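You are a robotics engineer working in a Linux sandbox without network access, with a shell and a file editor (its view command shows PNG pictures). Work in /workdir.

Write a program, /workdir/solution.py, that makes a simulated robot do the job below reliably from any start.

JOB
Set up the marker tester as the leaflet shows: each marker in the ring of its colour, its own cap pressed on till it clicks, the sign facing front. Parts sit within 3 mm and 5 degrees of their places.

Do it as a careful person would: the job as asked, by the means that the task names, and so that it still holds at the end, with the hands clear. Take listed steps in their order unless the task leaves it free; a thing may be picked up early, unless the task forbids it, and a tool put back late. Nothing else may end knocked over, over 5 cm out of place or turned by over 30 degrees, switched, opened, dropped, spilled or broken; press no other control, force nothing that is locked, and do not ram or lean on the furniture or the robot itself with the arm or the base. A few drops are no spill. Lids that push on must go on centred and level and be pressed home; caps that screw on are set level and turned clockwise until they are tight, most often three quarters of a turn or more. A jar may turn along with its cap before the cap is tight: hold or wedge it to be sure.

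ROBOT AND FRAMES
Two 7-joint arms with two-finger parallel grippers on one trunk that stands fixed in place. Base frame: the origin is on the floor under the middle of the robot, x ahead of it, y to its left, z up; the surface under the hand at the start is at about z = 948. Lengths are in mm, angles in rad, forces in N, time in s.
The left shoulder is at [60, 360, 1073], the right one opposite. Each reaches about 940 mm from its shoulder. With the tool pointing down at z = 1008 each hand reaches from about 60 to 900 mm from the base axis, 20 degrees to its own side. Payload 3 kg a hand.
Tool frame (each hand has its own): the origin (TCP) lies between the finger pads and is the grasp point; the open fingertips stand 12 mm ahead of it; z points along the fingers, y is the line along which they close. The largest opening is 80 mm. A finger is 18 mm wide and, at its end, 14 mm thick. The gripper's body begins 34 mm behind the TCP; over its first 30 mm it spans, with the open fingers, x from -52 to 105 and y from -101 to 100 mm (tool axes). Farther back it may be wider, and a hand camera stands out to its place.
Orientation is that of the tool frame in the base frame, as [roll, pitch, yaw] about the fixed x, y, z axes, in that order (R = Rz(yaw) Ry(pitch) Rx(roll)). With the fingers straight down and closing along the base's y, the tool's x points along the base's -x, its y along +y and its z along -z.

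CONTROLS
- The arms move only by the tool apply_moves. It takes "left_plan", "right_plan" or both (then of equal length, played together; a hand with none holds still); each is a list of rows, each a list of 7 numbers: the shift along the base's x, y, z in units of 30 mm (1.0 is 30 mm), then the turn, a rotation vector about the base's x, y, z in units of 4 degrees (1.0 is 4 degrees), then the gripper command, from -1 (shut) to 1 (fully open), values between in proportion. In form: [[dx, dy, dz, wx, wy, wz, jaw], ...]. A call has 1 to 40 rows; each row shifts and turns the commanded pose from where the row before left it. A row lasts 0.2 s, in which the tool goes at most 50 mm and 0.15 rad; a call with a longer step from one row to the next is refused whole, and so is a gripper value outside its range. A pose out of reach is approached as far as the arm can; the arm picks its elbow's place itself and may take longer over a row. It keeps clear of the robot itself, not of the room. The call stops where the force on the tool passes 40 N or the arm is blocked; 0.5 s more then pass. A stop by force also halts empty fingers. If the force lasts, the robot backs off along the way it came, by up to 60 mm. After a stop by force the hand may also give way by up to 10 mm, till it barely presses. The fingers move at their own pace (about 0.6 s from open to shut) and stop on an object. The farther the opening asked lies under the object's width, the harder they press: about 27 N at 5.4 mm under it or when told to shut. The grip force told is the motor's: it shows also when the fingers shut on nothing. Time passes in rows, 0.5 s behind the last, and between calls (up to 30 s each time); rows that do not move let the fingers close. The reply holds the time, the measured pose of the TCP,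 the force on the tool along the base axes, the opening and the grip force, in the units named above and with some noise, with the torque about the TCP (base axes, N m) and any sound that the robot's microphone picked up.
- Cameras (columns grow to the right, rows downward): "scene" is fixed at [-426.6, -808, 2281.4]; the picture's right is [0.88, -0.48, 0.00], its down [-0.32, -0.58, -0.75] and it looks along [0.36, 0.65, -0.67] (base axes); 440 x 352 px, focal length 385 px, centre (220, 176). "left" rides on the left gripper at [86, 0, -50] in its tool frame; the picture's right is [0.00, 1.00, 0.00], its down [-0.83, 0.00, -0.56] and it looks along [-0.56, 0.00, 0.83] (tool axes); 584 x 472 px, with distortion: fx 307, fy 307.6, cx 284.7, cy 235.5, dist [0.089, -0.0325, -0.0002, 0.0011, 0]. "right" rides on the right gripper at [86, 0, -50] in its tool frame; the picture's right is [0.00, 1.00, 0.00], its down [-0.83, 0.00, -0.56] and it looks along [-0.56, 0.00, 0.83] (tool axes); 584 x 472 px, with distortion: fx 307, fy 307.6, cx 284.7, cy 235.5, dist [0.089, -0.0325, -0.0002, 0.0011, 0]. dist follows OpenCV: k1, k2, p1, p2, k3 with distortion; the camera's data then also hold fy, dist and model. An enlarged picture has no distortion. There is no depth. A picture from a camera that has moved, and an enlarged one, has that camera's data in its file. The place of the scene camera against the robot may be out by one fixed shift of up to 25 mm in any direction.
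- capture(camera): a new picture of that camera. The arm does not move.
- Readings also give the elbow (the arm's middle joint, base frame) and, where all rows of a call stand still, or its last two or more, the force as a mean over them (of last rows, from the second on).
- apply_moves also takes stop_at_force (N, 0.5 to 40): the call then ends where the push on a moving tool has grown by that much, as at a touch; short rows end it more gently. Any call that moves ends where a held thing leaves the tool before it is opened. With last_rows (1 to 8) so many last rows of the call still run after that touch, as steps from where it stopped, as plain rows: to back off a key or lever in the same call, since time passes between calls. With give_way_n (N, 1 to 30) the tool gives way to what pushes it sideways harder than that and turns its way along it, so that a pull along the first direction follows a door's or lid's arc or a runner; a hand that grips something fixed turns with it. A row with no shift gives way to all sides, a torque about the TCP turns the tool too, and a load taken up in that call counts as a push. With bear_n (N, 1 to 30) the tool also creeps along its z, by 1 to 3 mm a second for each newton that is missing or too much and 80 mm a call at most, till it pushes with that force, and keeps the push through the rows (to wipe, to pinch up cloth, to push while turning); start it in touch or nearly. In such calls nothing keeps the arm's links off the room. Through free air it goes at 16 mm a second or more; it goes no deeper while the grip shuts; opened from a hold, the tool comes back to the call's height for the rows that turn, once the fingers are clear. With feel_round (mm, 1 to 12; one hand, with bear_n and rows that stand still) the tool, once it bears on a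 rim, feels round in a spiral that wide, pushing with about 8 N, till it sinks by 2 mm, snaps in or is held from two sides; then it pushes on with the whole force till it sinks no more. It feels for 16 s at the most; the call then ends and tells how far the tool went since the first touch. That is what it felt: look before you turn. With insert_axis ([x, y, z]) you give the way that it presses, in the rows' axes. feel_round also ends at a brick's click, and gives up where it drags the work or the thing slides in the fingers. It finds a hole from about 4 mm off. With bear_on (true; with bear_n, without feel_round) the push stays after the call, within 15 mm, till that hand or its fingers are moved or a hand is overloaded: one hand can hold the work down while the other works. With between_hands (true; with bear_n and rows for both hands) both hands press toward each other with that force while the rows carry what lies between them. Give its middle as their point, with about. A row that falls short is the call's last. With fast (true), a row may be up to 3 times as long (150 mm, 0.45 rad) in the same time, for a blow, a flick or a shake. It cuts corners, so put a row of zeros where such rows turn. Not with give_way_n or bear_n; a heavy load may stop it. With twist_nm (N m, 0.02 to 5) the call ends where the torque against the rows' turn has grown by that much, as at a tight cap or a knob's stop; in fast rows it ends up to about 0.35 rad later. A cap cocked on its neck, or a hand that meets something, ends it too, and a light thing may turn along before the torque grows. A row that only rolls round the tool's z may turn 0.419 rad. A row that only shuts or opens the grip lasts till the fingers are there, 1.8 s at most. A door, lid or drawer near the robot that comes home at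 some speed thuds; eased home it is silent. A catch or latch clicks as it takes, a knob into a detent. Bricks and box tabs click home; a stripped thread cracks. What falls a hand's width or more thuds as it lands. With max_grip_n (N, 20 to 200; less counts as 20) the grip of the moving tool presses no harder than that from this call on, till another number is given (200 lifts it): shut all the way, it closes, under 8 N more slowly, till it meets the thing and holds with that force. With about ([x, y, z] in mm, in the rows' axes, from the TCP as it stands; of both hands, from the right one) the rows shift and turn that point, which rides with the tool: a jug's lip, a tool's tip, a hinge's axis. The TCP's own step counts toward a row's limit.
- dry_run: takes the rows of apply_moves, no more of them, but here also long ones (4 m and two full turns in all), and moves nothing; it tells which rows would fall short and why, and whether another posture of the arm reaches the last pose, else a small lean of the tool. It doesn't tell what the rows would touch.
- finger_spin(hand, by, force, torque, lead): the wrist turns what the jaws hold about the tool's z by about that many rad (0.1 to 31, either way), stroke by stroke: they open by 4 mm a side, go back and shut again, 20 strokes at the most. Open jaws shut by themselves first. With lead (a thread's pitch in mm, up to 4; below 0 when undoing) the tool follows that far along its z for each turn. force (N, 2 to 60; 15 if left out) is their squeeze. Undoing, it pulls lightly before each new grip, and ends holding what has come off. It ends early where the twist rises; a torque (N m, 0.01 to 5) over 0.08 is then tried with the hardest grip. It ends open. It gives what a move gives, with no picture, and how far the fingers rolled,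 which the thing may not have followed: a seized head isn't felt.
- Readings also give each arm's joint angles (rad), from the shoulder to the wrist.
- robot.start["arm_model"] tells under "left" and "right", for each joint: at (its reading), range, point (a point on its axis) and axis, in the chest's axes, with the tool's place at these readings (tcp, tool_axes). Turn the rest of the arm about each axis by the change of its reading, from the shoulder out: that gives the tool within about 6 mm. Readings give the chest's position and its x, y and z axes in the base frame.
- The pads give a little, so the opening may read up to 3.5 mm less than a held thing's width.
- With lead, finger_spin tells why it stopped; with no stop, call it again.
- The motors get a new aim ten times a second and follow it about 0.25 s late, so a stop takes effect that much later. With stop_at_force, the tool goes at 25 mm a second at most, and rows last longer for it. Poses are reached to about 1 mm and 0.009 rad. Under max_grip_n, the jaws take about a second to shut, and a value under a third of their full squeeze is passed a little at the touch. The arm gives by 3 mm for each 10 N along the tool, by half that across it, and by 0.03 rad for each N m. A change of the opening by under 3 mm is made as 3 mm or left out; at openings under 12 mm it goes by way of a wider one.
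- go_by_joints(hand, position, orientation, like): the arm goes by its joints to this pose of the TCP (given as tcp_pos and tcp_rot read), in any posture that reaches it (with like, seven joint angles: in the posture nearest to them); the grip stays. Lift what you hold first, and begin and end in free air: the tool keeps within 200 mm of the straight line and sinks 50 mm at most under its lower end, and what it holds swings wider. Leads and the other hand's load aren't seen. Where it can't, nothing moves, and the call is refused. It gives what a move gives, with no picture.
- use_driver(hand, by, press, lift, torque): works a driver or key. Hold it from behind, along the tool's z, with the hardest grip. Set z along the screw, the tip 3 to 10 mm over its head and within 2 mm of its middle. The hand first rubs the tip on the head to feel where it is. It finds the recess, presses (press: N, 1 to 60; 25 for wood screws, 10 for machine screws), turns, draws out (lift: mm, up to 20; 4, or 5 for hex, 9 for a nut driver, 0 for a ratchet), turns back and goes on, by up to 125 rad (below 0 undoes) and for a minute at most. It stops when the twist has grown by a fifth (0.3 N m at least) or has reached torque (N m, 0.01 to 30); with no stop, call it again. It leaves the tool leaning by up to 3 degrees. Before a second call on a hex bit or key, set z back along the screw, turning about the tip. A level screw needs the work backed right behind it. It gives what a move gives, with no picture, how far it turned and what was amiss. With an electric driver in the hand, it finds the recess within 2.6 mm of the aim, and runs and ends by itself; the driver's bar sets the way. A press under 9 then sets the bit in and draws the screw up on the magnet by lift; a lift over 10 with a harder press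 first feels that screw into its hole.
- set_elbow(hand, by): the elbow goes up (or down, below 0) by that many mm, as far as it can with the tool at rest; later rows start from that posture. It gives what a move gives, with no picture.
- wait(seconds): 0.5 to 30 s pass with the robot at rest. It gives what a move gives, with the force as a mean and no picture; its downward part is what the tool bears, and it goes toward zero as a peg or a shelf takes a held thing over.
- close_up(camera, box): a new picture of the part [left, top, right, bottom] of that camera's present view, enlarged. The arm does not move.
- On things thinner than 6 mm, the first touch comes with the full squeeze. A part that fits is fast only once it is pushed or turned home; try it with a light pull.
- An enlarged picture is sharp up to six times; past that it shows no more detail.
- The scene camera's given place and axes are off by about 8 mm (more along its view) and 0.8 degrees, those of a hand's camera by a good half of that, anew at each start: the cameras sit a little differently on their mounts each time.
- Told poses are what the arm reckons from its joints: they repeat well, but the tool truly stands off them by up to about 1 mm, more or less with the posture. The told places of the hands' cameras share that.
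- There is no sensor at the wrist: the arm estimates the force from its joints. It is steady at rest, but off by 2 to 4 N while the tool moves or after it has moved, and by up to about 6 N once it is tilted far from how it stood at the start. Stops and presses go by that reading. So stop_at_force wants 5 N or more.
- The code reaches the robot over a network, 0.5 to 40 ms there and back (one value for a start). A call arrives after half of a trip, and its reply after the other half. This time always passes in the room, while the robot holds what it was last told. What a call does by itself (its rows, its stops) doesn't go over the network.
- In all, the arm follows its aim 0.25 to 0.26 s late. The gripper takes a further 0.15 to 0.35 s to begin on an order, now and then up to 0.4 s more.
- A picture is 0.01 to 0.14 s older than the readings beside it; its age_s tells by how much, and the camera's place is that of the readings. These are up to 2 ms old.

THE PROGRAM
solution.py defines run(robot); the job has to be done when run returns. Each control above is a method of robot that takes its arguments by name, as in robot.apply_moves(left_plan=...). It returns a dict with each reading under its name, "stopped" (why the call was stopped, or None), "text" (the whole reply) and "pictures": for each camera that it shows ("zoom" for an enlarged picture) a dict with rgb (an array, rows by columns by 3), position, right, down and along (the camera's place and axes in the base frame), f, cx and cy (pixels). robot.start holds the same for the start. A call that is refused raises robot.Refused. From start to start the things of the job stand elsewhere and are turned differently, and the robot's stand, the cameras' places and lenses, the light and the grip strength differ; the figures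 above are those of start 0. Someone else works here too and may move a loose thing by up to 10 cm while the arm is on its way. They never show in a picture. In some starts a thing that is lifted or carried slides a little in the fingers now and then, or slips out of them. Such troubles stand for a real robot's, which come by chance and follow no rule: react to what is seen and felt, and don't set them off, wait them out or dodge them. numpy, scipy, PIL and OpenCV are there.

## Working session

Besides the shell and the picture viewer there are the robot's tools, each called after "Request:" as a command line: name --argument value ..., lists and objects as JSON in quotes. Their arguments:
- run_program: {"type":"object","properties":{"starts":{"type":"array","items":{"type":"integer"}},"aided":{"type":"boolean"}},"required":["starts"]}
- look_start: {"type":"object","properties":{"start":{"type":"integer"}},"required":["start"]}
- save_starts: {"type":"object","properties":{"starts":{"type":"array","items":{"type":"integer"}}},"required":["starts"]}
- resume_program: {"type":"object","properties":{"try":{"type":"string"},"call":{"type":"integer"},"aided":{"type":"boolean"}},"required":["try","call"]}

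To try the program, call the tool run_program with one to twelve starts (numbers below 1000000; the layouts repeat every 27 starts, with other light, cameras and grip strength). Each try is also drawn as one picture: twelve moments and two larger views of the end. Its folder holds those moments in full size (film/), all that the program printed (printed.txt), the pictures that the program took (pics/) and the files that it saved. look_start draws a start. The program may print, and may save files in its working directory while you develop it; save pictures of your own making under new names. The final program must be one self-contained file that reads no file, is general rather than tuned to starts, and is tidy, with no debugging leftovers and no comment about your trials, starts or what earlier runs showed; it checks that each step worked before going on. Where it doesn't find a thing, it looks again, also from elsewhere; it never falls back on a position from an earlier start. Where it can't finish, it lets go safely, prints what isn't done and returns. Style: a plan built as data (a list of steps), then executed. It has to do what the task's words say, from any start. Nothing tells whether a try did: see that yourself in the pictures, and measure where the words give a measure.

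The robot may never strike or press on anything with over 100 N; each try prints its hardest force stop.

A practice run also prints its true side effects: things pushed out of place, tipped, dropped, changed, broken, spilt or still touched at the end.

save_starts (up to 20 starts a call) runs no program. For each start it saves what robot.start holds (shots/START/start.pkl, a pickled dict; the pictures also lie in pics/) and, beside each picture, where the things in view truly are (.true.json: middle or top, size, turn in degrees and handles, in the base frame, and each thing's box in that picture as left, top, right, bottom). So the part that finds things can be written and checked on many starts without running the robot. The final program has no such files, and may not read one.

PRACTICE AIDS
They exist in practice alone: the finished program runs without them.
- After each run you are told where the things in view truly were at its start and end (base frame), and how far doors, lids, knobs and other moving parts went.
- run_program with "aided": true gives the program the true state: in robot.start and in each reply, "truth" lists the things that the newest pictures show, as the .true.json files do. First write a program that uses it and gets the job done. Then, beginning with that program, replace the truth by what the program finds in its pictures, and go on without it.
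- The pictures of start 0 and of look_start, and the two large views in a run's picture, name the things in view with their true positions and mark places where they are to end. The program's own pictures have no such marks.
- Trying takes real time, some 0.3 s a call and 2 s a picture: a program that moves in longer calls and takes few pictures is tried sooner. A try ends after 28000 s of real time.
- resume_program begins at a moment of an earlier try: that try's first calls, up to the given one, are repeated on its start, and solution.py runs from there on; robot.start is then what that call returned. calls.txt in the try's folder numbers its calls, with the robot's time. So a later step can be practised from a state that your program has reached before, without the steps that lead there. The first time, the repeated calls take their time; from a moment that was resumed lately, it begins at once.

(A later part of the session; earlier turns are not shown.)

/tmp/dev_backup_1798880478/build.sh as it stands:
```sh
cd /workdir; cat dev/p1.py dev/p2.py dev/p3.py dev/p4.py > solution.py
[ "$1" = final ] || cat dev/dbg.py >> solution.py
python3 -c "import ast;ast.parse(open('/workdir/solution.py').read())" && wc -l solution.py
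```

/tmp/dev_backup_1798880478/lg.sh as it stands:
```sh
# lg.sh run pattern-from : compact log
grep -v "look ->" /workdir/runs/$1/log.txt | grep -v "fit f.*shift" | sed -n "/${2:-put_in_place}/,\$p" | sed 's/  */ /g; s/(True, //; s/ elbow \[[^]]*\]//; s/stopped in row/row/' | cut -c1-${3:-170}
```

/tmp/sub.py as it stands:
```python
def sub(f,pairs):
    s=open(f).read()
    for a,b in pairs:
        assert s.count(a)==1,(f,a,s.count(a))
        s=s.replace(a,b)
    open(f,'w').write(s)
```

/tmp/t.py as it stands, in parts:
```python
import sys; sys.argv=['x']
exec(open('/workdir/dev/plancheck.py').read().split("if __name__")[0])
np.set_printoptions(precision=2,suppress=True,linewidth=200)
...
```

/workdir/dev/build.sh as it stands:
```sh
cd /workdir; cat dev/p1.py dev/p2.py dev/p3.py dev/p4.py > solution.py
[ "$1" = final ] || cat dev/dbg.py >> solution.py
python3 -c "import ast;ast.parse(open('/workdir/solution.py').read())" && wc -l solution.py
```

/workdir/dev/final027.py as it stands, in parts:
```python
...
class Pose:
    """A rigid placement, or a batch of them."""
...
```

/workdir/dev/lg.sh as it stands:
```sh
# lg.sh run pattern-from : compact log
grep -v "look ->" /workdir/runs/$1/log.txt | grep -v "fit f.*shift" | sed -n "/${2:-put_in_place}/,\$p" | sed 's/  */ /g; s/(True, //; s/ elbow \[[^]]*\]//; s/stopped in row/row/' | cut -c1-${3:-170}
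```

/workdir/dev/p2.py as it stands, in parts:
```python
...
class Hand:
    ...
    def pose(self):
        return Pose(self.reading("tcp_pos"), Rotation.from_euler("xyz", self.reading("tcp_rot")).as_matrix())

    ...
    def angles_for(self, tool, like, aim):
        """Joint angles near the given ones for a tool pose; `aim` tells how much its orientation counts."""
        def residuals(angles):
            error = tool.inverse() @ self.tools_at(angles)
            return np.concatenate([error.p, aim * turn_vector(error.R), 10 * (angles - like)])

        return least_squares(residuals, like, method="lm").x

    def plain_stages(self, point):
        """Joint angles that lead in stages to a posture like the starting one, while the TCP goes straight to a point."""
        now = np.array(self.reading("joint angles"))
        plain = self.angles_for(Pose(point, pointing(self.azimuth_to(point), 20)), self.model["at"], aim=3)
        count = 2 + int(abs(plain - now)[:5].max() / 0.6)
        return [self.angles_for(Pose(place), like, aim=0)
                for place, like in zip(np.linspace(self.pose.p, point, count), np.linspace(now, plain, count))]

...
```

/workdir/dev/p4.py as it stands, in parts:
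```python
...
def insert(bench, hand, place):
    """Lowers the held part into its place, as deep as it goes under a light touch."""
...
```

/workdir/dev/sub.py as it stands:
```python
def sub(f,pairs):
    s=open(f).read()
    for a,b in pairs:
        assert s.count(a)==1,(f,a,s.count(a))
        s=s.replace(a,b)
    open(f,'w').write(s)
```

```bash
cd /workdir; sed -i 's|\[:5\].max() / 0.6)|[:5].max() / 0.3)|' dev/p2.py; python3 /tmp/t.py | sed 's/np.float64//; s/err 0.0 //' | cut -c1-140
```

```text
left [ 598.25  241.8  1022.39] [0.173, -0.047, 0.091, 2.602, 0.225, -0.15, -2.927]
   [ 0.  0. 50.] (1, (0.75), 'tiltmax 42') room0 30.0 min 30.0 dev 13 sink 0 ease 115 cost 50 0.03s
   [  0.   0. 110.] (2, (0.47), 'tiltmax 42') room0 30.0 min 30.0 dev 5 sink 0 ease 115 cost 110 0.05s
   [  0.   0. 180.] (2, (0.58), 'tiltmax 42') room0 30.0 min 30.0 dev 8 sink 0 ease 114 cost 180 0.04s
   [-110.    0.   30.] (2, (0.36), 'tiltmax 42') room0 30.0 min 30.0 dev 3 sink 0 ease 115 cost 114 0.04s
   [-170.    0.  110.] (3, (0.35), 'tiltmax 42') room0 30.0 min 30.0 dev 3 sink 0 ease 115 cost 202 0.07s
   [-240.    0.  190.] (4, (0.37), 'tiltmax 42') room0 30.0 min 30.0 dev 3 sink 0 ease 101 cost 306 0.09s
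left [ 693.81  225.75 1158.53] [0.206, 0.274, -0.098, 1.501, -2.812, -0.576, 1.67]
   [ 0.  0. 50.] (10, (0.34), 'tiltmax 63') room0 22.5 min 22.3 dev 5 sink 0 ease 111 cost 90 0.19s
   [  0.   0. 110.] (10, (0.35), 'tiltmax 66') room0 22.5 min 22.5 dev 6 sink 0 ease 103 cost 128 0.19s
   [  0.   0. 180.] (10, (0.42), 'tiltmax 69') room0 22.5 min 22.5 dev 10 sink 0 ease 69 cost 191 0.20s
   [-110.    0.   30.] (10, (0.34), 'tiltmax 61') room0 22.5 min 21.9 dev 5 sink -0 ease 115 cost 170 0.19s
   [-170.    0.  110.] (10, (0.35), 'tiltmax 65') room0 22.5 min 22.5 dev 6 sink 0 ease 104 cost 220 0.19s
   [-240.    0.  190.] (10, (0.4), 'tiltmax 69') room0 22.5 min 22.5 dev 9 sink 0 ease 90 cost 316 0.20s
left [ 603.82  143.73 1088.91] [1.518, 0.321, -1.447, 2.026, -2.012, -0.501, 2.072]
   [ 0.  0. 50.] (7, (0.34), 'tiltmax 53') room0 30.0 min 30.0 dev 5 sink -2 ease 115 cost 50 0.10s
   [  0.   0. 110.] (7, (0.35), 'tiltmax 55') room0 30.0 min 30.0 dev 6 sink -0 ease 115 cost 110 0.09s
   [  0.   0. 180.] (7, (0.39), 'tiltmax 57') room0 30.0 min 30.0 dev 8 sink 0 ease 105 cost 180 0.09s
   [-110.    0.   30.] (8, (0.3), 'tiltmax 53') room0 30.0 min 30.0 dev 5 sink -3 ease 115 cost 114 0.11s
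   [-170.    0.  110.] (8, (0.33), 'tiltmax 55') room0 30.0 min 30.0 dev 6 sink -1 ease 112 cost 202 0.11s
   [-240.    0.  190.] (8, (0.44), 'tiltmax 58') room0 30.0 min 30.0 dev 8 sink -0 ease 97 cost 306 0.12s
right [ 688.76 -121.3  1166.72] [-1.417, -0.958, 1.613, 1.831, 2.838, 0.033, -1.847]
   [ 0.  0. 50.] (10, (0.74), 'tiltmax 80') room0 20.8 min 19.3 dev 72 sink 0 ease 109 cost 155 0.19s
   [  0.   0. 110.] (10, (0.66), 'tiltmax 80') room0 20.8 min 20.8 dev 59 sink 0 ease 86 cost 133 0.19s
   [  0.   0. 180.] (10, (0.55), 'tiltmax 80') room0 20.8 min 20.8 dev 45 sink 0 ease 44 cost 189 0.21s
   [-110.    0.   30.] (10, (0.45), 'tiltmax 80') room0 20.8 min 15.6 dev 26 sink 0 ease 115 cost 308 0.21s
   [-170.    0.  110.] (10, (0.29), 'tiltmax 80') room0 20.8 min 20.8 dev 8 sink 0 ease 103 cost 226 0.20s
   [-240.    0.  190.] (10, (0.31), 'tiltmax 80') room0 20.8 min 20.8 dev 5 sink 0 ease 91 cost 315 0.21s
right [ 690.21 -119.03 1167.23] [1.557, 0.564, -1.152, 2.169, 0.639, -0.536, 0.044]
   [ 0.  0. 50.] (5, (0.47), 'tiltmax 80') room0 20.8 min 3.1 dev 12 sink -7 ease 108 cost 466 0.10s
   [  0.   0. 110.] (5, (0.55), 'tiltmax 80') room0 20.8 min 6.3 dev 14 sink -4 ease 84 cost 230 0.10s
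   [  0.   0. 180.] (5, (0.67), 'tiltmax 80') room0 20.8 min 9.1 dev 15 sink -2 ease 42 cost 267 0.10s
   [-110.    0.   30.] (5, (0.45), 'tiltmax 80') room0 20.8 min 0.5 dev 16 sink -11 ease 115 cost 659 0.10s
   [-170.    0.  110.] (5, (0.55), 'tiltmax 80') room0 20.8 min 1.7 dev 20 sink -9 ease 103 cost 332 0.10s
   [-240.    0.  190.] (5, (0.66), 'tiltmax 80') room0 20.8 min 1.0 dev 27 sink -9 ease 91 cost 419 0.11s
right [ 689.77 -123.9  1166.33] [-1.613, -0.539, 2.023, 2.175, 0.644, -0.565, 0.042]
   [ 0.  0. 50.] (7, (0.54), 'tiltmax 80') room0 20.4 min -1.5 dev 40 sink 0 ease 109 cost 484 0.17s
   [  0.   0. 110.] (7, (0.47), 'tiltmax 80') room0 20.4 min 9.6 dev 27 sink 0 ease 86 cost 357 0.12s
   [  0.   0. 180.] (7, (0.39), 'tiltmax 80') room0 20.4 min 20.4 dev 14 sink 0 ease 44 cost 253 0.12s
   [-110.    0.   30.] (7, (0.32), 'tiltmax 80') room0 20.4 min -1.5 dev 7 sink 0 ease 115 cost 1018 0.12s
   [-170.    0.  110.] (7, (0.31), 'tiltmax 80') room0 20.4 min 17.4 dev 3 sink 0 ease 103 cost 412 0.12s
   [-240.    0.  190.] (7, (0.38), 'tiltmax 80') room0 20.4 min 20.4 dev 5 sink 0 ease 91 cost 327 0.12s
right [ 689.69 -172.94 1165.1 ] [-0.74, 0.031, 0.977, 2.049, -1.805, 0.234, 1.906]
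   [ 0.  0. 50.] (6, (0.31), 'tiltmax 65') room0 19.2 min 19.2 dev 3 sink 0 ease 110 cost 185 0.09s
   [  0.   0. 110.] (6, (0.31), 'tiltmax 65') room0 19.2 min 19.2 dev 4 sink 0 ease 100 cost 136 0.10s
   [  0.   0. 180.] (6, (0.32), 'tiltmax 66') room0 19.2 min 19.2 dev 5 sink 0 ease 57 cost 197 0.10s
   [-110.    0.   30.] (7, (0.26), 'tiltmax 65') room0 19.2 min 18.0 dev 2 sink 0 ease 115 cost 381 0.11s
   [-170.    0.  110.] (7, (0.27), 'tiltmax 66') room0 19.2 min 19.2 dev 2 sink 0 ease 103 cost 233 0.11s
   [-240.    0.  190.] (7, (0.28), 'tiltmax 68') room0 19.2 min 19.2 dev 4 sink 0 ease 90 cost 326 0.10s
right [ 689.76 -271.67 1166.01] [0.07, -0.042, -0.04, 2.206, -1.002, 0.026, 1.028]
   [ 0.  0. 50.] (4, (0.26), 'tiltmax 55') room0 20.2 min 13.9 dev 4 sink 0 ease 111 cost 406 0.06s
   [  0.   0. 110.] (4, (0.31), 'tiltmax 55') room0 20.2 min 20.2 dev 5 sink 0 ease 102 cost 135 0.06s
   [  0.   0. 180.] (4, (0.38), 'tiltmax 55') room0 20.2 min 20.2 dev 7 sink 0 ease 73 cost 195 0.07s
   [-110.    0.   30.] (4, (0.26), 'tiltmax 55') room0 20.2 min 16.6 dev 3 sink 0 ease 115 cost 602 0.07s
   [-170.    0.  110.] (4, (0.31), 'tiltmax 55') room0 20.2 min 20.2 dev 5 sink 0 ease 103 cost 225 0.08s
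   [-240.    0.  190.] (4, (0.39), 'tiltmax 55') room0 20.2 min 20.2 dev 7 sink 0 ease 88 cost 319 0.07s
```

```bash
cd /workdir; cat > /tmp/e.py <<'E'
import sys; sys.path.insert(0,'/workdir/dev')
from sub import sub
sub('dev/p2.py',[
("""        count = 2 + int(abs(plain - now)[:5].max() / 0.3)
        return [self.angles_for(Pose(place), like, aim=0)
                for place, like in zip(np.linspace(self.pose.p, point, count), np.linspace(now, plain, count))]
""","""        return [self.angles_for(Pose(point + (1 - share) ** 2 * (self.pose.p - point)), now + share * (plain - now), aim=0)
                for share in np.linspace(0, 1, 3 + int(abs(plain - now)[:5].max() / 0.4))]
"""),
])
E
python3 /tmp/e.py; python3 /tmp/t.py | sed 's/np.float64//; s/err 0.0 //' | cut -c1-140 | awk '/^(left|right)/{n=0} n++<4'; sh dev/build.sh
```

```text
left [ 598.25  241.8  1022.39] [0.173, -0.047, 0.091, 2.602, 0.225, -0.15, -2.927]
   [ 0.  0. 50.] (2, (0.39), 'tiltmax 42') room0 30.0 min 30.0 dev 13 sink 0 ease 115 cost 50 0.05s
   [  0.   0. 110.] (2, (0.47), 'tiltmax 42') room0 30.0 min 30.0 dev 29 sink 0 ease 115 cost 110 0.04s
   [  0.   0. 180.] (3, (0.38), 'tiltmax 42') room0 30.0 min 30.0 dev 42 sink 0 ease 114 cost 180 0.08s
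left [ 693.81  225.75 1158.53] [0.206, 0.274, -0.098, 1.501, -2.812, -0.576, 1.67]
   [ 0.  0. 50.] (9, (0.38), 'tiltmax 64') room0 22.5 min 22.5 dev 18 sink 0 ease 111 cost 73 0.17s
   [  0.   0. 110.] (9, (0.4), 'tiltmax 68') room0 22.5 min 22.5 dev 34 sink 0 ease 103 cost 120 0.18s
   [  0.   0. 180.] (8, (0.49), 'tiltmax 74') room0 22.5 min 22.5 dev 54 sink 0 ease 69 cost 186 0.17s
left [ 603.82  143.73 1088.91] [1.518, 0.321, -1.447, 2.026, -2.012, -0.501, 2.072]
   [ 0.  0. 50.] (7, (0.34), 'tiltmax 54') room0 30.0 min 30.0 dev 15 sink -1 ease 115 cost 50 0.11s
   [  0.   0. 110.] (7, (0.35), 'tiltmax 57') room0 30.0 min 30.0 dev 31 sink 0 ease 115 cost 110 0.10s
   [  0.   0. 180.] (7, (0.4), 'tiltmax 61') room0 30.0 min 30.0 dev 49 sink 0 ease 105 cost 180 0.11s
right [ 688.76 -121.3  1166.72] [-1.417, -0.958, 1.613, 1.831, 2.838, 0.033, -1.847]
   [ 0.  0. 50.] (9, (0.68), 'tiltmax 80') room0 20.8 min 20.8 dev 80 sink 0 ease 109 cost 80 0.19s
   [  0.   0. 110.] (9, (0.69), 'tiltmax 80') room0 20.8 min 20.8 dev 70 sink 0 ease 86 cost 118 0.18s
   [  0.   0. 180.] (9, (0.55), 'tiltmax 80') room0 20.8 min 20.8 dev 65 sink 0 ease 44 cost 186 0.18s
right [ 690.21 -119.03 1167.23] [1.557, 0.564, -1.152, 2.169, 0.639, -0.536, 0.044]
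   [ 0.  0. 50.] (5, (0.48), 'tiltmax 80') room0 20.8 min 6.1 dev 13 sink -5 ease 108 cost 234 0.09s
   [  0.   0. 110.] (5, (0.56), 'tiltmax 80') room0 20.8 min 11.9 dev 28 sink -1 ease 84 cost 182 0.10s
   [  0.   0. 180.] (5, (0.68), 'tiltmax 80') room0 20.8 min 16.0 dev 46 sink 0 ease 42 cost 226 0.10s
right [ 689.77 -123.9  1166.33] [-1.613, -0.539, 2.023, 2.175, 0.644, -0.565, 0.042]
   [ 0.  0. 50.] (6, (0.53), 'tiltmax 80') room0 20.4 min 7.9 dev 46 sink 0 ease 109 cost 202 0.13s
   [  0.   0. 110.] (6, (0.38), 'tiltmax 80') room0 20.4 min 20.4 dev 38 sink 0 ease 86 cost 140 0.13s
   [  0.   0. 180.] (6, (0.36), 'tiltmax 80') room0 20.4 min 20.4 dev 50 sink 0 ease 44 cost 188 0.11s
right [ 689.69 -172.94 1165.1 ] [-0.74, 0.031, 0.977, 2.049, -1.805, 0.234, 1.906]
   [ 0.  0. 50.] (6, (0.31), 'tiltmax 65') room0 19.2 min 19.2 dev 14 sink 0 ease 110 cost 136 0.10s
   [  0.   0. 110.] (6, (0.31), 'tiltmax 66') room0 19.2 min 19.2 dev 29 sink 0 ease 100 cost 126 0.11s
   [  0.   0. 180.] (6, (0.32), 'tiltmax 68') room0 19.2 min 19.2 dev 47 sink 0 ease 57 cost 191 0.11s
right [ 689.76 -271.67 1166.01] [0.07, -0.042, -0.04, 2.206, -1.002, 0.026, 1.028]
   [ 0.  0. 50.] (4, (0.26), 'tiltmax 55') room0 20.2 min 17.7 dev 13 sink 0 ease 111 cost 214 0.08s
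   [  0.   0. 110.] (4, (0.31), 'tiltmax 55') room0 20.2 min 20.2 dev 28 sink 0 ease 102 cost 124 0.08s
   [  0.   0. 180.] (4, (0.37), 'tiltmax 55') room0 20.2 min 20.2 dev 46 sink 0 ease 73 cost 190 0.08s
1809 solution.py
```

Request:
run_program --starts '[121,109,115]' --aided true

```text
start 121: the program ran to its end; ended at 754 s after 530 calls; force stops 0; side effects: none; picture: runs/029_start121/film.png
truly, at the start (base frame, mm): tester marker middle [790.0, 335.0, 1022.0], turned -90.0 degrees; tester marker middle [720.0, 335.0, 1022.0], turned -90.0 degrees; tester marker middle [790.0, 395.0, 1022.0], turned -90.0 degrees; tester marker middle [650.0, 335.0, 1022.0], turned -90.0 degrees; tester marker middle [720.0, 395.0, 1022.0], turned -90.0 degrees; tester marker middle [650.0, 395.0, 1022.0], turned -90.0 degrees; marker sign middle [755.0, -122.0, 1046.0], turned 180.0 degrees; marker cap middle [790.0, -55.0, 982.0], turned -90.0 degrees; marker cap middle [650.0, 5.0, 982.0], turned -90.0 degrees; marker cap middle [720.0, 5.0, 982.0], turned -90.0 degrees; marker cap middle [798.0, -10.0, 969.0], turned -60.0 degrees; marker cap middle [636.0, -39.0, 969.0], turned -72.0 degrees; marker cap middle [720.0, -55.0, 982.0], turned -90.0 degrees; kitchen scale tare button middle [619.0, 630.0, 967.0], slid to -0.0 (shut 0.0, open 2.0); marker kit board middle [725.0, 160.0, 965.0], turned -90.0 degrees; wooden marker stand middle [741.0, 160.0, 986.0], turned -90.0 degrees
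truly, at the end (base frame, mm): tester marker middle [708.0, 212.0, 1030.0], turned -110.0 degrees; tester marker middle [708.0, 160.0, 1030.0], turned -100.0 degrees; tester marker middle [708.0, 108.0, 1030.0], turned -70.0 degrees; tester marker middle [754.0, 212.0, 1050.0], turned -100.0 degrees; tester marker middle [754.0, 160.0, 1050.0], turned -81.0 degrees; tester marker middle [754.0, 108.0, 1050.0], turned -79.0 degrees; marker sign middle [791.0, 161.0, 1081.0], turned -90.0 degrees; marker cap middle [708.0, 212.0, 1082.0], turned -84.0 degrees; marker cap middle [708.0, 160.0, 1082.0], turned -90.0 degrees; marker cap middle [708.0, 108.0, 1082.0], turned -62.0 degrees; marker cap middle [754.0, 212.0, 1102.0], turned 145.0 degrees; marker cap middle [754.0, 160.0, 1102.0], turned -177.0 degrees; marker cap middle [754.0, 108.0, 1102.0], turned -79.0 degrees
truly, parts that move: kitchen scale tare button slides from 0 (shut) to 2 (open) mm: -0 at the start, -0 to -0 on the way, -0 at the end
The marker tester is set up.

start 109: the program ran to its end; ended at 1133 s after 746 calls; force stops 0; side effects: none; picture: runs/029_start109/film.png
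truly, at the start (base frame, mm): tester marker middle [790.0, 335.0, 1022.0], turned -90.0 degrees; tester marker middle [720.0, 335.0, 1022.0], turned -90.0 degrees; tester marker middle [790.0, 395.0, 1022.0], turned -90.0 degrees; tester marker middle [650.0, 335.0, 1022.0], turned -90.0 degrees; tester marker middle [720.0, 395.0, 1022.0], turned -90.0 degrees; tester marker middle [650.0, 395.0, 1022.0], turned -90.0 degrees; marker sign middle [755.0, -121.0, 1046.0], turned -180.0 degrees; marker cap middle [779.0, -70.0, 968.0], turned 28.0 degrees; marker cap middle [634.0, 13.0, 968.0], turned -37.0 degrees; marker cap middle [720.0, 5.0, 982.0], turned -90.0 degrees; marker cap middle [777.0, -12.0, 969.0], turned -114.0 degrees; marker cap middle [650.0, -55.0, 982.0], turned -90.0 degrees; marker cap middle [701.0, -44.0, 969.0], turned 131.0 degrees
truly, at the end (base frame, mm): tester marker middle [708.0, 212.0, 1030.0], turned -111.0 degrees; tester marker middle [709.0, 160.0, 1030.0], turned -100.0 degrees; tester marker middle [708.0, 108.0, 1030.0], turned -70.0 degrees; tester marker middle [755.0, 212.0, 1050.0], turned -100.0 degrees; tester marker middle [755.0, 160.0, 1050.0], turned -79.0 degrees; tester marker middle [754.0, 109.0, 1050.0], turned -79.0 degrees; marker sign middle [789.0, 160.0, 1081.0], turned -90.0 degrees; marker cap middle [708.0, 212.0, 1082.0], turned -2.0 degrees; marker cap middle [709.0, 160.0, 1082.0], turned 178.0 degrees; marker cap middle [708.0, 108.0, 1082.0], turned -62.0 degrees; marker cap middle [755.0, 212.0, 1102.0], turned -3.0 degrees; marker cap middle [755.0, 160.0, 1102.0], turned -69.0 degrees; marker cap middle [754.0, 109.0, 1102.0], turned 144.0 degrees
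truly, parts that move: kitchen scale tare button slides from 0 (shut) to 2 (open) mm: -0 at the start, -0 to -0 on the way, -0 at the end
Trouble: the left hand was stopped on its way: stopped in row 5 (left hand): the held thing left the tool; the commanded pose is now the measured one
Trouble: the blue cap is no longer where it was
Trouble: the red cap slipped out of the fingers
Trouble: the red cap slipped out of the fingers
The marker tester is set up.

start 115: the program ran to its end; ended at 799 s after 553 calls; force stops 0; side effects: none; picture: runs/029_start115/film.png
truly, at the start (base frame, mm): tester marker middle [790.0, 185.0, 1022.0], turned -90.0 degrees; tester marker middle [720.0, 185.0, 1022.0], turned -90.0 degrees; tester marker middle [790.0, 245.0, 1022.0], turned -90.0 degrees; tester marker middle [650.0, 185.0, 1022.0], turned -90.0 degrees; tester marker middle [720.0, 245.0, 1022.0], turned -90.0 degrees; tester marker middle [650.0, 245.0, 1022.0], turned -90.0 degrees; marker sign middle [755.0, -272.0, 1046.0], turned 180.0 degrees; marker cap middle [790.0, -205.0, 982.0], turned -90.0 degrees; marker cap middle [650.0, -145.0, 982.0], turned -90.0 degrees; marker cap middle [702.0, -143.0, 969.0], turned 19.0 degrees; marker cap middle [793.0, -168.0, 968.0], turned 49.0 degrees; marker cap middle [642.0, -185.0, 969.0], turned 125.0 degrees; marker cap middle [720.0, -205.0, 982.0], turned -90.0 degrees; wooden marker stand middle [741.0, 10.0, 986.0], turned -90.0 degrees; marker kit board middle [725.0, 10.0, 965.0], turned -90.0 degrees; marker tester leaflet middle [988.0, 70.0, 1171.0], turned -90.0 degrees
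truly, at the end (base frame, mm): tester marker middle [708.0, 62.0, 1030.0], turned -130.0 degrees; tester marker middle [708.0, 10.0, 1030.0], turned -101.0 degrees; tester marker middle [708.0, -42.0, 1030.0], turned -60.0 degrees; tester marker middle [754.0, 62.0, 1050.0], turned -100.0 degrees; tester marker middle [754.0, 10.0, 1050.0], turned -71.0 degrees; tester marker middle [755.0, -42.0, 1050.0], turned -101.0 degrees; marker sign middle [788.0, 10.0, 1081.0], turned -90.0 degrees; marker cap middle [708.0, 62.0, 1082.0], turned -60.0 degrees; marker cap middle [708.0, 10.0, 1082.0], turned -101.0 degrees; marker cap middle [708.0, -42.0, 1082.0], turned -114.0 degrees; marker cap middle [754.0, 62.0, 1102.0], turned 161.0 degrees; marker cap middle [754.0, 10.0, 1102.0], turned 65.0 degrees; marker cap middle [755.0, -42.0, 1102.0], turned 10.0 degrees; kitchen scale middle [705.0, 535.0, 957.0], turned -90.0 degrees
truly, parts that move: kitchen scale tare button slides from 0 (shut) to 2 (open) mm: -0 at the start, -0 to -0 on the way, -0 at the end
Trouble: the purple cap is no longer where it was
Trouble: the green cap is no longer where it was
The marker tester is set up.
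```

```bash
cd /workdir; for n in 121 109 115; do echo == $n; grep -E "untangle|REFUSED|dry:|PRINT|stopped: .*left the tool" runs/029_start$n/log.txt | sed 's/  */ /g' | cut -c1-190; done; grep -m8 -A1 "like" runs/029_start121/log.txt | sed 's/  */ /g' | cut -c1-230
```

```text
== 121
[ 256 217] untangle left held purple cap [ 596.2 240.7 1023.5] az 178 tilt -45 q [0.307, -0.031, -0.243, 2.389, -1.682, 0.019, -1.449]
[ 263 225] untangle -> None [ 596.3 240.2 1073.6] az -13 tilt 19 q [0.188, -0.138, 0.03, 2.334, 0.01, 0.609, -0.014]
[ 406 354] untangle left held blue cap [ 598.2 245.6 1023.2] az 166 tilt -45 q [0.278, -0.033, -0.145, 2.62, -0.321, -0.241, -2.909]
[ 406 355] REFUSED go_by_joints it found no way there; nothing moved
[ 406 355] untangle -> None [ 598.2 245.6 1023.2] az 166 tilt -45 q [0.278, -0.033, -0.145, 2.62, -0.321, -0.241, -2.909]
[ 495 450] untangle left held None [ 704. 213. 1093.7] az -19 tilt 50 q [2.386, -0.211, -2.203, 2.234, -0.372, -0.075, 0.133]
[ 505 457] untangle -> None [ 534. 213.6 1203.3] az -17 tilt 20 q [0.171, -0.407, 0.112, 2.257, 0.063, 0.948, -0.049]
[ 689 645] untangle right held sign [ 689.6 -121.5 1167.7] az -2 tilt 75 q [-1.016, 0.298, 1.489, 2.061, -2.147, 0.625, 2.058]
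[ 697 659] untangle -> None [ 689.7 -121.2 1217.7] az 21 tilt 20 q [0.267, 0.15, 0.105, 1.607, -0.024, 1.044, 0.016]
[ 754 733] PRINT The marker tester is set up.
== 109
[ 241 215] stopped: stopped in row 5 (left hand): the held thing left the tool; the commanded pose is now the measured one call 194
[ 243 215] PRINT Trouble: the left hand was stopped on its way: stopped in row 5 (left hand): the held thing left the tool; the commanded pose is now the measured one
[ 340 304] untangle right held None [ 746.4 102.9 1159.8] az 34 tilt 55 q [0.501, 0.522, 0.091, 1.518, -0.26, 0.14, 0.215]
[ 343 306] untangle -> None [ 636.2 102.7 1190. ] az 39 tilt 20 q [0.503, 0.382, 0.22, 1.363, -0.101, 1.054, 0.052]
[ 425 375] PRINT Trouble: the blue cap is no longer where it was
[ 425 375] untangle left held None [ 599.4 143.2 1022.7] az 164 tilt -45 q [0.199, 0.066, 0.017, 2.292, -1.607, -0.04, -1.574]
[ 432 380] untangle -> None [ 599.6 143.4 1072.7] az -22 tilt 20 q [0.283, -0.047, 0.098, 2.234, 0.01, 0.609, -0.003]
[ 541 496] untangle left held blue cap [ 595.6 240.6 1022.4] az 173 tilt -45 q [0.412, -0.003, -0.374, 2.344, -1.841, -0.066, -1.36]
[ 548 506] untangle -> None [ 595.2 240.7 1073. ] az -13 tilt 19 q [0.182, -0.141, 0.037, 2.339, 0.01, 0.604, -0.01]
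[ 748 717] untangle left held orange cap [ 597.3 239.2 1022.3] az -177 tilt -40 q [0.307, -0.056, -0.197, 2.457, -1.19, 0.112, -1.841]
[ 755 726] untangle -> None [ 597.6 238.9 1072.9] az -13 tilt 20 q [0.122, -0.136, 0.098, 2.335, 0.021, 0.597, -0.012]
[ 858 835] untangle left held None [ 619.9 138. 1021.1] az -12 tilt 30 q [0.358, 0.063, 0.003, 2.323, -0.298, 0.248, 0.419]
[ 860 837] untangle -> None [ 620.3 137.9 1070.8] az -22 tilt 20 q [0.344, 0.016, 0.033, 2.162, -0.005, 0.62, 0.005]
[ 877 849] untangle left held red cap [ 597.1 143.7 1021.9] az 167 tilt -45 q [0.29, 0.049, -0.058, 2.314, -1.56, 0.005, -1.573]
[ 882 857] stopped: stopped (left hand): the held thing left the tool; the commanded pose is now the measured one call 582
[ 883 857] PRINT Trouble: the red cap slipped out of the fingers
[ 946 923] untangle left held red cap [ 597.6 235.3 1022.5] az -170 tilt -40 q [0.01, -0.065, 0.157, 2.443, -1.15, 0.237, -1.724]
[ 951 931] stopped: stopped (left hand): the held thing left the tool; the commanded pose is now the measured one call 626
[ 952 931] PRINT Trouble: the red cap slipped out of the fingers
[ 1020 991] untangle left held red cap [ 602.1 142.4 1022.1] az 167 tilt -45 q [0.182, 0.063, 0.052, 2.293, -1.59, 0.009, -1.546]
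[ 1027 1002] untangle -> None [ 601.7 142.3 1072.4] az -22 tilt 19 q [0.258, -0.037, 0.122, 2.222, 0.005, 0.618, -0.009]
[ 1078 1053] untangle right held sign [ 691.3 -120.2 1166.6] az -1 tilt 75 q [1.304, 0.368, -0.78, 2.073, 0.969, -0.545, -0.457]
[ 1084 1063] untangle -> None [ 691.3 -120.4 1277. ] az 21 tilt 20 q [0.298, 0.175, 0.072, 1.424, -0.017, 1.197, 0.009]
[ 1133 1124] PRINT The marker tester is set up.
== 115
[ 236 199] PRINT Trouble: the purple cap is no longer where it was
[ 275 224] untangle left held purple cap [ 592.5 -17.6 1021.7] az 155 tilt -45 q [0.862, 0.234, -0.379, 2.155, -1.101, -0.037, -1.946]
[ 281 231] untangle -> None [ 592.3 -17.5 1071.7] az -36 tilt 20 q [0.394, 0.162, 0.23, 1.974, -0.059, 0.668, 0.035]
[ 608 564] PRINT Trouble: the green cap is no longer where it was
[ 676 631] untangle right held None [ 700.7 -46.8 1138.7] az 29 tilt 66 q [0.454, 0.262, -0.086, 2.084, -0.374, -0.377, 0.318]
[ 681 634] untangle -> None [ 700.7 -46.2 1188.9] az 26 tilt 20 q [0.298, 0.284, 0.185, 1.503, -0.061, 1.007, 0.035]
[ 750 700] untangle right held sign [ 689.4 -271.6 1165.7] az -1 tilt 55 q [0.267, -0.044, -0.234, 2.206, -1.005, 0.033, 1.03]
[ 755 708] untangle -> None [ 689.8 -271.5 1276.2] az 8 tilt 20 q [0.241, 0.035, -0.103, 1.611, -0.002, 1.147, 0.003]
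[ 799 763] PRINT The marker tester is set up.
[ 256 219] like [0.28, -0.09, -0.18, 2.44, -1.41, 0.11, -1.21] time: 257.4 left_tcp_pos: [596.2, 240.9, 1038.8] left_tcp_rot: [2.752, -0.681, 0.612] left_contact_force: [1.5, 2.1, 1.3] left_moment: [-0.2
[ 256 219] go_by_joints left q [0.323, -0.089, -0.222, 2.443, -1.389, 0.11, -1.232] elbow [133.0, 358.0, 1391.1] -> [115.2, 360.8, 1395.0] tcp moved 15.3
[ 257 220] like [0.26, -0.13, -0.12, 2.46, -1.12, 0.22, -0.97] time: 258.5 left_tcp_pos: [595.8, 240.4, 1051.5] left_tcp_rot: [2.548, -0.452, 1.124] left_contact_force: [1.3, 2.3, -1.1] left_moment: [-0.
[ 257 220] go_by_joints left q [0.344, -0.131, -0.192, 2.461, -1.136, 0.225, -0.962] elbow [115.2, 360.8, 1395.0] -> [102.0, 362.0, 1397.1] tcp moved 12.7
[ 258 221] like [0.25, -0.15, -0.05, 2.45, -0.83, 0.33, -0.73] time: 259.6 left_tcp_pos: [595.9, 241.1, 1060.6] left_tcp_rot: [2.513, -0.173, 1.539] left_contact_force: [-0.5, 2.0, 0.9] left_moment: [-0.
[ 258 221] go_by_joints left q [0.257, -0.152, -0.059, 2.454, -0.834, 0.333, -0.735] elbow [102.0, 362.0, 1397.1] -> [94.0, 356.0, 1397.9] tcp moved 9.1
[ 260 223] like [0.22, -0.16, 0.01, 2.42, -0.55, 0.43, -0.49] time: 260.7 left_tcp_pos: [596.1, 240.7, 1068.4] left_tcp_rot: [2.611, 0.1, 1.948] left_contact_force: [-0.7, 0.8, 0.7] left_moment: [-0.33,
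[ 260 223] go_by_joints left q [0.279, -0.157, -0.052, 2.417, -0.553, 0.443, -0.49] elbow [94.0, 356.0, 1397.9] -> [92.0, 355.0, 1398.0] tcp moved 7.8
[ 261 224] like [0.18, -0.15, 0.05, 2.38, -0.26, 0.52, -0.25] time: 261.8 left_tcp_pos: [596.7, 241.1, 1072.2] left_tcp_rot: [2.826, 0.291, 2.407] left_contact_force: [-0.7, 1.9, 1.3] left_moment: [-0.4
[ 261 224] go_by_joints left q [0.182, -0.15, 0.051, 2.374, -0.269, 0.529, -0.248] elbow [92.0, 355.0, 1398.0] -> [93.0, 349.9, 1398.0] tcp moved 3.9
[ 262 225] like [0.13, -0.14, 0.09, 2.34, 0.02, 0.6, -0.02] time: 262.9 left_tcp_pos: [596.3, 240.2, 1073.6] left_tcp_rot: [3.142, 0.337, 2.916] left_contact_force: [0.6, 0.5, -1.5] left_moment: [-0.1
[ 262 225] go_by_joints left q [0.188, -0.138, 0.03, 2.334, 0.01, 0.609, -0.014] elbow [93.0, 349.9, 1398.0] -> [97.0, 349.8, 1397.1] tcp moved 1.7
--
[ 495 452] like [2.15, 0.16, -1.96, 2.35, -0.32, 0.01, 0.11] time: 497.1 left_tcp_pos: [659.2, 212.7, 1122.7] left_tcp_rot: [2.713, 0.761, 2.503] left_contact_force: [1.8, 0.6, 1.4] left_moment: [-0.3,
[ 495 452] go_by_joints left q [2.152, 0.164, -1.957, 2.356, -0.269, 0.007, 0.063] elbow [188.9, 389.9, 1372.0] -> [111.9, 300.1, 1389.8] tcp moved 53.4
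[ 497 453] like [1.5, -0.6, -1.24, 2.38, -0.27, 0.27, 0.08] time: 499.2 left_tcp_pos: [621.1, 212.5, 1148.0] left_tcp_rot: [-2.621, 0.687, 3.077] left_contact_force: [-0.6, 0.9, 0.7] left_moment: [-0.
[ 497 453] go_by_joints left q [1.485, -0.581, -1.223, 2.377, -0.211, 0.269, 0.044] elbow [111.9, 300.1, 1389.8] -> [123.8, 515.9, 1352.1] tcp moved 45.7
```

```bash
cd /workdir; sh dev/lg.sh 029_start109 put_in_place 210 | grep -v "like \|go_by_joints" | grep -B7 -A12 "was stopped on its way" | head -60; grep -h "grip ->" runs/029_*/log.txt | sed 's/.* at //; s/off.* q / q /; s/  */ /g' | awk -F'[][,]' '{ if ($9+0 < 0.3) print }' | head -50
```

```text
[ 216 196] mouth_evidence -> -2.86
[ 216 196] tell_ends -> (np.True_, 'black cap at [702.1 -43.3 969.2] tilt 90.0 head -139 err [1.1 0.7 0.2] (tilt 90 yaw 221.0)')
[ 216 197] choose_transfer -> black cap final=False left cost 16.0 open 54 pick [702.1 -43.3 976.4] az -49 tilt -0 place [610.9 189.6 976.4] az -99 tilt -0
[ 234 207] accept -> (np.True_, 'black cap at [701.6 -44.6 969.2] tilt 90.0 head -139 err [ 0.6 -0.6 0.2] (tilt 90 yaw 221.0)')
[ 240 211] feel -> touched=False off [ 0.7 -0.1 -0.4] F [-0.8, 0.1, 0.6]
[ 241 213] grip -> opening 45.6 at [701.8 -45. 976.1] off [ 0.2 -0.4 -0.3] q [0.34, 0.819, 0.358, 1.126, -0.272, 1.241, -0.173] call 193
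[ 241 215] stopped: row 5 (left hand): the held thing left the tool; the commanded pose is now the measured one call 194
[ 243 215] PRINT Trouble: the left hand was stopped on its way: row 5 (left hand): the held thing left the tool; the commanded pose is now the measured one
[ 248 219] put_in_place black cap call 198
[ 248 219] find black cap
[ 259 226] set_elbow right q [0.571, 0.459, 0.377, 1.035, -0.36, 1.705, 1.742] -> [218.9, -221.9, 1321.9] tcp moved 0.6
[ 263 230] accept -> (np.True_, 'black cap at [667.3 -7.9 969.2] tilt 90.0 head 42 err [-0.7 0.1 0.2] (tilt 90 yaw 42.0)')
[ 263 230] find -> black cap at [667.3 -7.9 969.2] tilt 90.0 head 42 err [-0.7 0.1 0.2] (tilt 90 yaw 42.0)
[ 268 234] accept -> (np.True_, 'black cap at [669.4 -6.1 969.2] tilt 90.0 head 42 err [1.4 1.9 0.2] (tilt 90 yaw 42.0)')
[ 268 234] mouth_evidence -> -3.16
[ 268 234] tell_ends -> (np.True_, 'black cap at [669.4 -6.1 969.2] tilt 90.0 head -138 err [1.4 1.9 0.2] (tilt 90 yaw 42.0)')
[ 268 239] choose_transfer -> black cap final=False right cost 16.9 open 31 pick [682.7 6. 976.8] az 32 tilt 10 place [628.8 137.2 976.8] az -8 tilt 10
[ 279 246] accept -> (np.True_, 'black cap at [668. -8.2 969.2] tilt 90.0 head -138 err [-0. -0.2 0.2] (tilt 90 yaw 42.0)')
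[ 283 248] feel -> touched=False off [0.1 0.2 0.8] F [-1.8, 1.7, 0.5]
[ 283 248] feel -> touched=False off [0.5 0.8 0.4] F [-1.6, 0.2, 0.6]
[ 647.8 334.3 1039.6] q [0.325, 0.0, -0.332, 2.339, -1.047, 0.251, 1.299] call 94
[ 647.4 394.1 1039. ] q [0.565, 0.009, -0.546, 2.436, 0.529, -0.009, -0.508] call 114
[ 717.4 395.2 1043.2] q [0.014, 0.188, 0.024, 2.128, 1.124, 0.105, -1.222] call 137
[650. -54.2 997.7] q [0.276, 0.431, 0.335, 1.944, -0.234, 0.188, 0.051] call 160
[595.8 240.9 977.5] q [0.283, 0.108, -0.161, 2.218, -2.539, -0.035, -0.588] call 355
[ 718.5 334.6 1039.7] q [0.077, 0.183, -0.059, 2.218, -0.162, 0.037, 0.183] call 381
[ 787.5 334.8 1039.4] q [0.155, 0.386, -0.157, 2.021, -0.176, -0.133, 0.229] call 404
[ 788.3 394.9 1039.9] q [-0.159, 0.365, 0.115, 1.95, -0.014, 0.126, -0.052] call 430
[597.9 239.5 976.4] q [0.298, 0.061, -0.209, 2.386, -1.588, 0.072, -1.442] call 492
[597.5 142.9 977.4] q [0.264, 0.154, -0.009, 2.22, -2.025, 0.026, -1.093] call 576
[598.2 236. 977.8] q [0.0, 0.04, 0.154, 2.405, -1.445, 0.22, -1.443] call 621
[602.4 142.6 977.3] q [0.154, 0.166, 0.105, 2.208, -2.033, 0.038, -1.096] call 667
[ 691.4 -120.1 1121.8] q [1.36, 0.485, -0.885, 2.157, 0.747, -0.562, -0.134] call 706
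[ 648.6 245.5 1039.1] q [0.724, 0.042, -0.442, 2.358, 0.808, 0.07, -0.845] call 98
[ 648.2 186.1 1039.3] q [0.552, 0.072, -0.194, 2.347, 0.546, 0.026, -0.531] call 117
[ 717.4 245.9 1043.7] q [0.419, 0.218, -0.155, 2.098, 1.129, 0.089, -1.164] call 137
[592.2 -17.7 977. ] q [1.293, 0.48, -0.906, 2.047, -1.429, -0.267, -1.447] call 206
[ 717.9 184.9 1039.5] q [0.314, 0.239, -0.087, 2.128, -0.314, 0.077, 0.367] call 314
[ 787.3 184.7 1043.2] q [0.581, 0.456, -0.457, 1.871, -0.726, -0.002, 0.983] call 337
[ 787.6 244.8 1039.3] q [0.099, 0.384, 0.056, 1.916, -0.052, 0.141, 0.019] call 361
[ 689.8 -272. 1121. ] q [0.248, 0.038, -0.253, 2.143, -1.485, -0.016, 1.504] call 516
[ 648.3 334.3 1040.9] q [0.466, -0.002, -0.468, 2.335, -1.04, 0.264, 1.299] call 95
[ 648.5 394.3 1040.7] q [0.745, 0.01, -0.728, 2.431, 0.527, -0.002, -0.506] call 113
[ 718.1 395.5 1044.9] q [0.171, 0.19, -0.141, 2.121, 1.148, 0.127, -1.232] call 136
[596. 240.9 978.7] q [0.3, 0.079, -0.202, 2.297, -2.164, 0.03, -0.927] call 192
[597.6 245.6 978.9] q [0.293, 0.091, -0.136, 2.632, -0.192, -0.374, -3.012] call 282
[ 717.4 334.6 1041.1] q [0.668, 0.218, -0.586, 2.201, 0.449, 0.07, -0.311] call 306
[ 787.3 334.9 1041.3] q [0.265, 0.396, -0.145, 1.965, 0.698, -0.094, -0.571] call 332
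[ 788. 395.6 1042. ] q [0.014, 0.36, -0.051, 1.943, 0.18, 0.147, -0.195] call 367
[647. 6.9 999.4] q [0.374, 0.321, 0.127, 2.053, -0.649, 0.192, 0.731] call 391
```

```bash
cd /workdir && ls dev runs | head -80 && cat dev/build.sh && wc -l dev/p*.py dev/final027.py solution.py
```

```text
dev:
bak020
bak022
bak026
bak027
build.sh
collect.py
colstat.py
confcheck.py
dbg.py
final027.py
findcheck.py
geo.py
held.py
heldcheck.py
layouts.py
lg.sh
lib.py
m0.pkl
mc.py
mont.py
off.py
p1.py
p2.py
p3.py
p4.py
plancheck.py
prof.py
rect.py
sub.py
swivel.py
vis0.py

runs:
002_start1
004_start0
005_start0
006_start0
007_start0
008_start0
009_start0
010_start0
011_start1
011_start13
011_start17
011_start18
011_start19
011_start2
011_start20
011_start4
011_start5
011_start6
011_start7
011_start9
012_start0
012_start3
013_start3
014_start0
014_start1
014_start3
015_start3
016_start3
017_start3
018_start0
019_start13
019_start17
019_start2
019_start20
019_start5
019_start8
020_start28
020_start29
020_start31
020_start33
020_start36
020_start37
020_start39
020_start40
020_start45
020_start46
cd /workdir; cat dev/p1.py dev/p2.py dev/p3.py dev/p4.py > solution.py
[ "$1" = final ] || cat dev/dbg.py >> solution.py
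python3 -c "import ast;ast.parse(open('/workdir/solution.py').read())" && wc -l solution.py
   529 dev/p1.py
   317 dev/p2.py
   538 dev/p3.py
   317 dev/p4.py
    49 dev/plancheck.py
    21 dev/prof.py
  1640 dev/final027.py
  1809 solution.py
  5220 total
```

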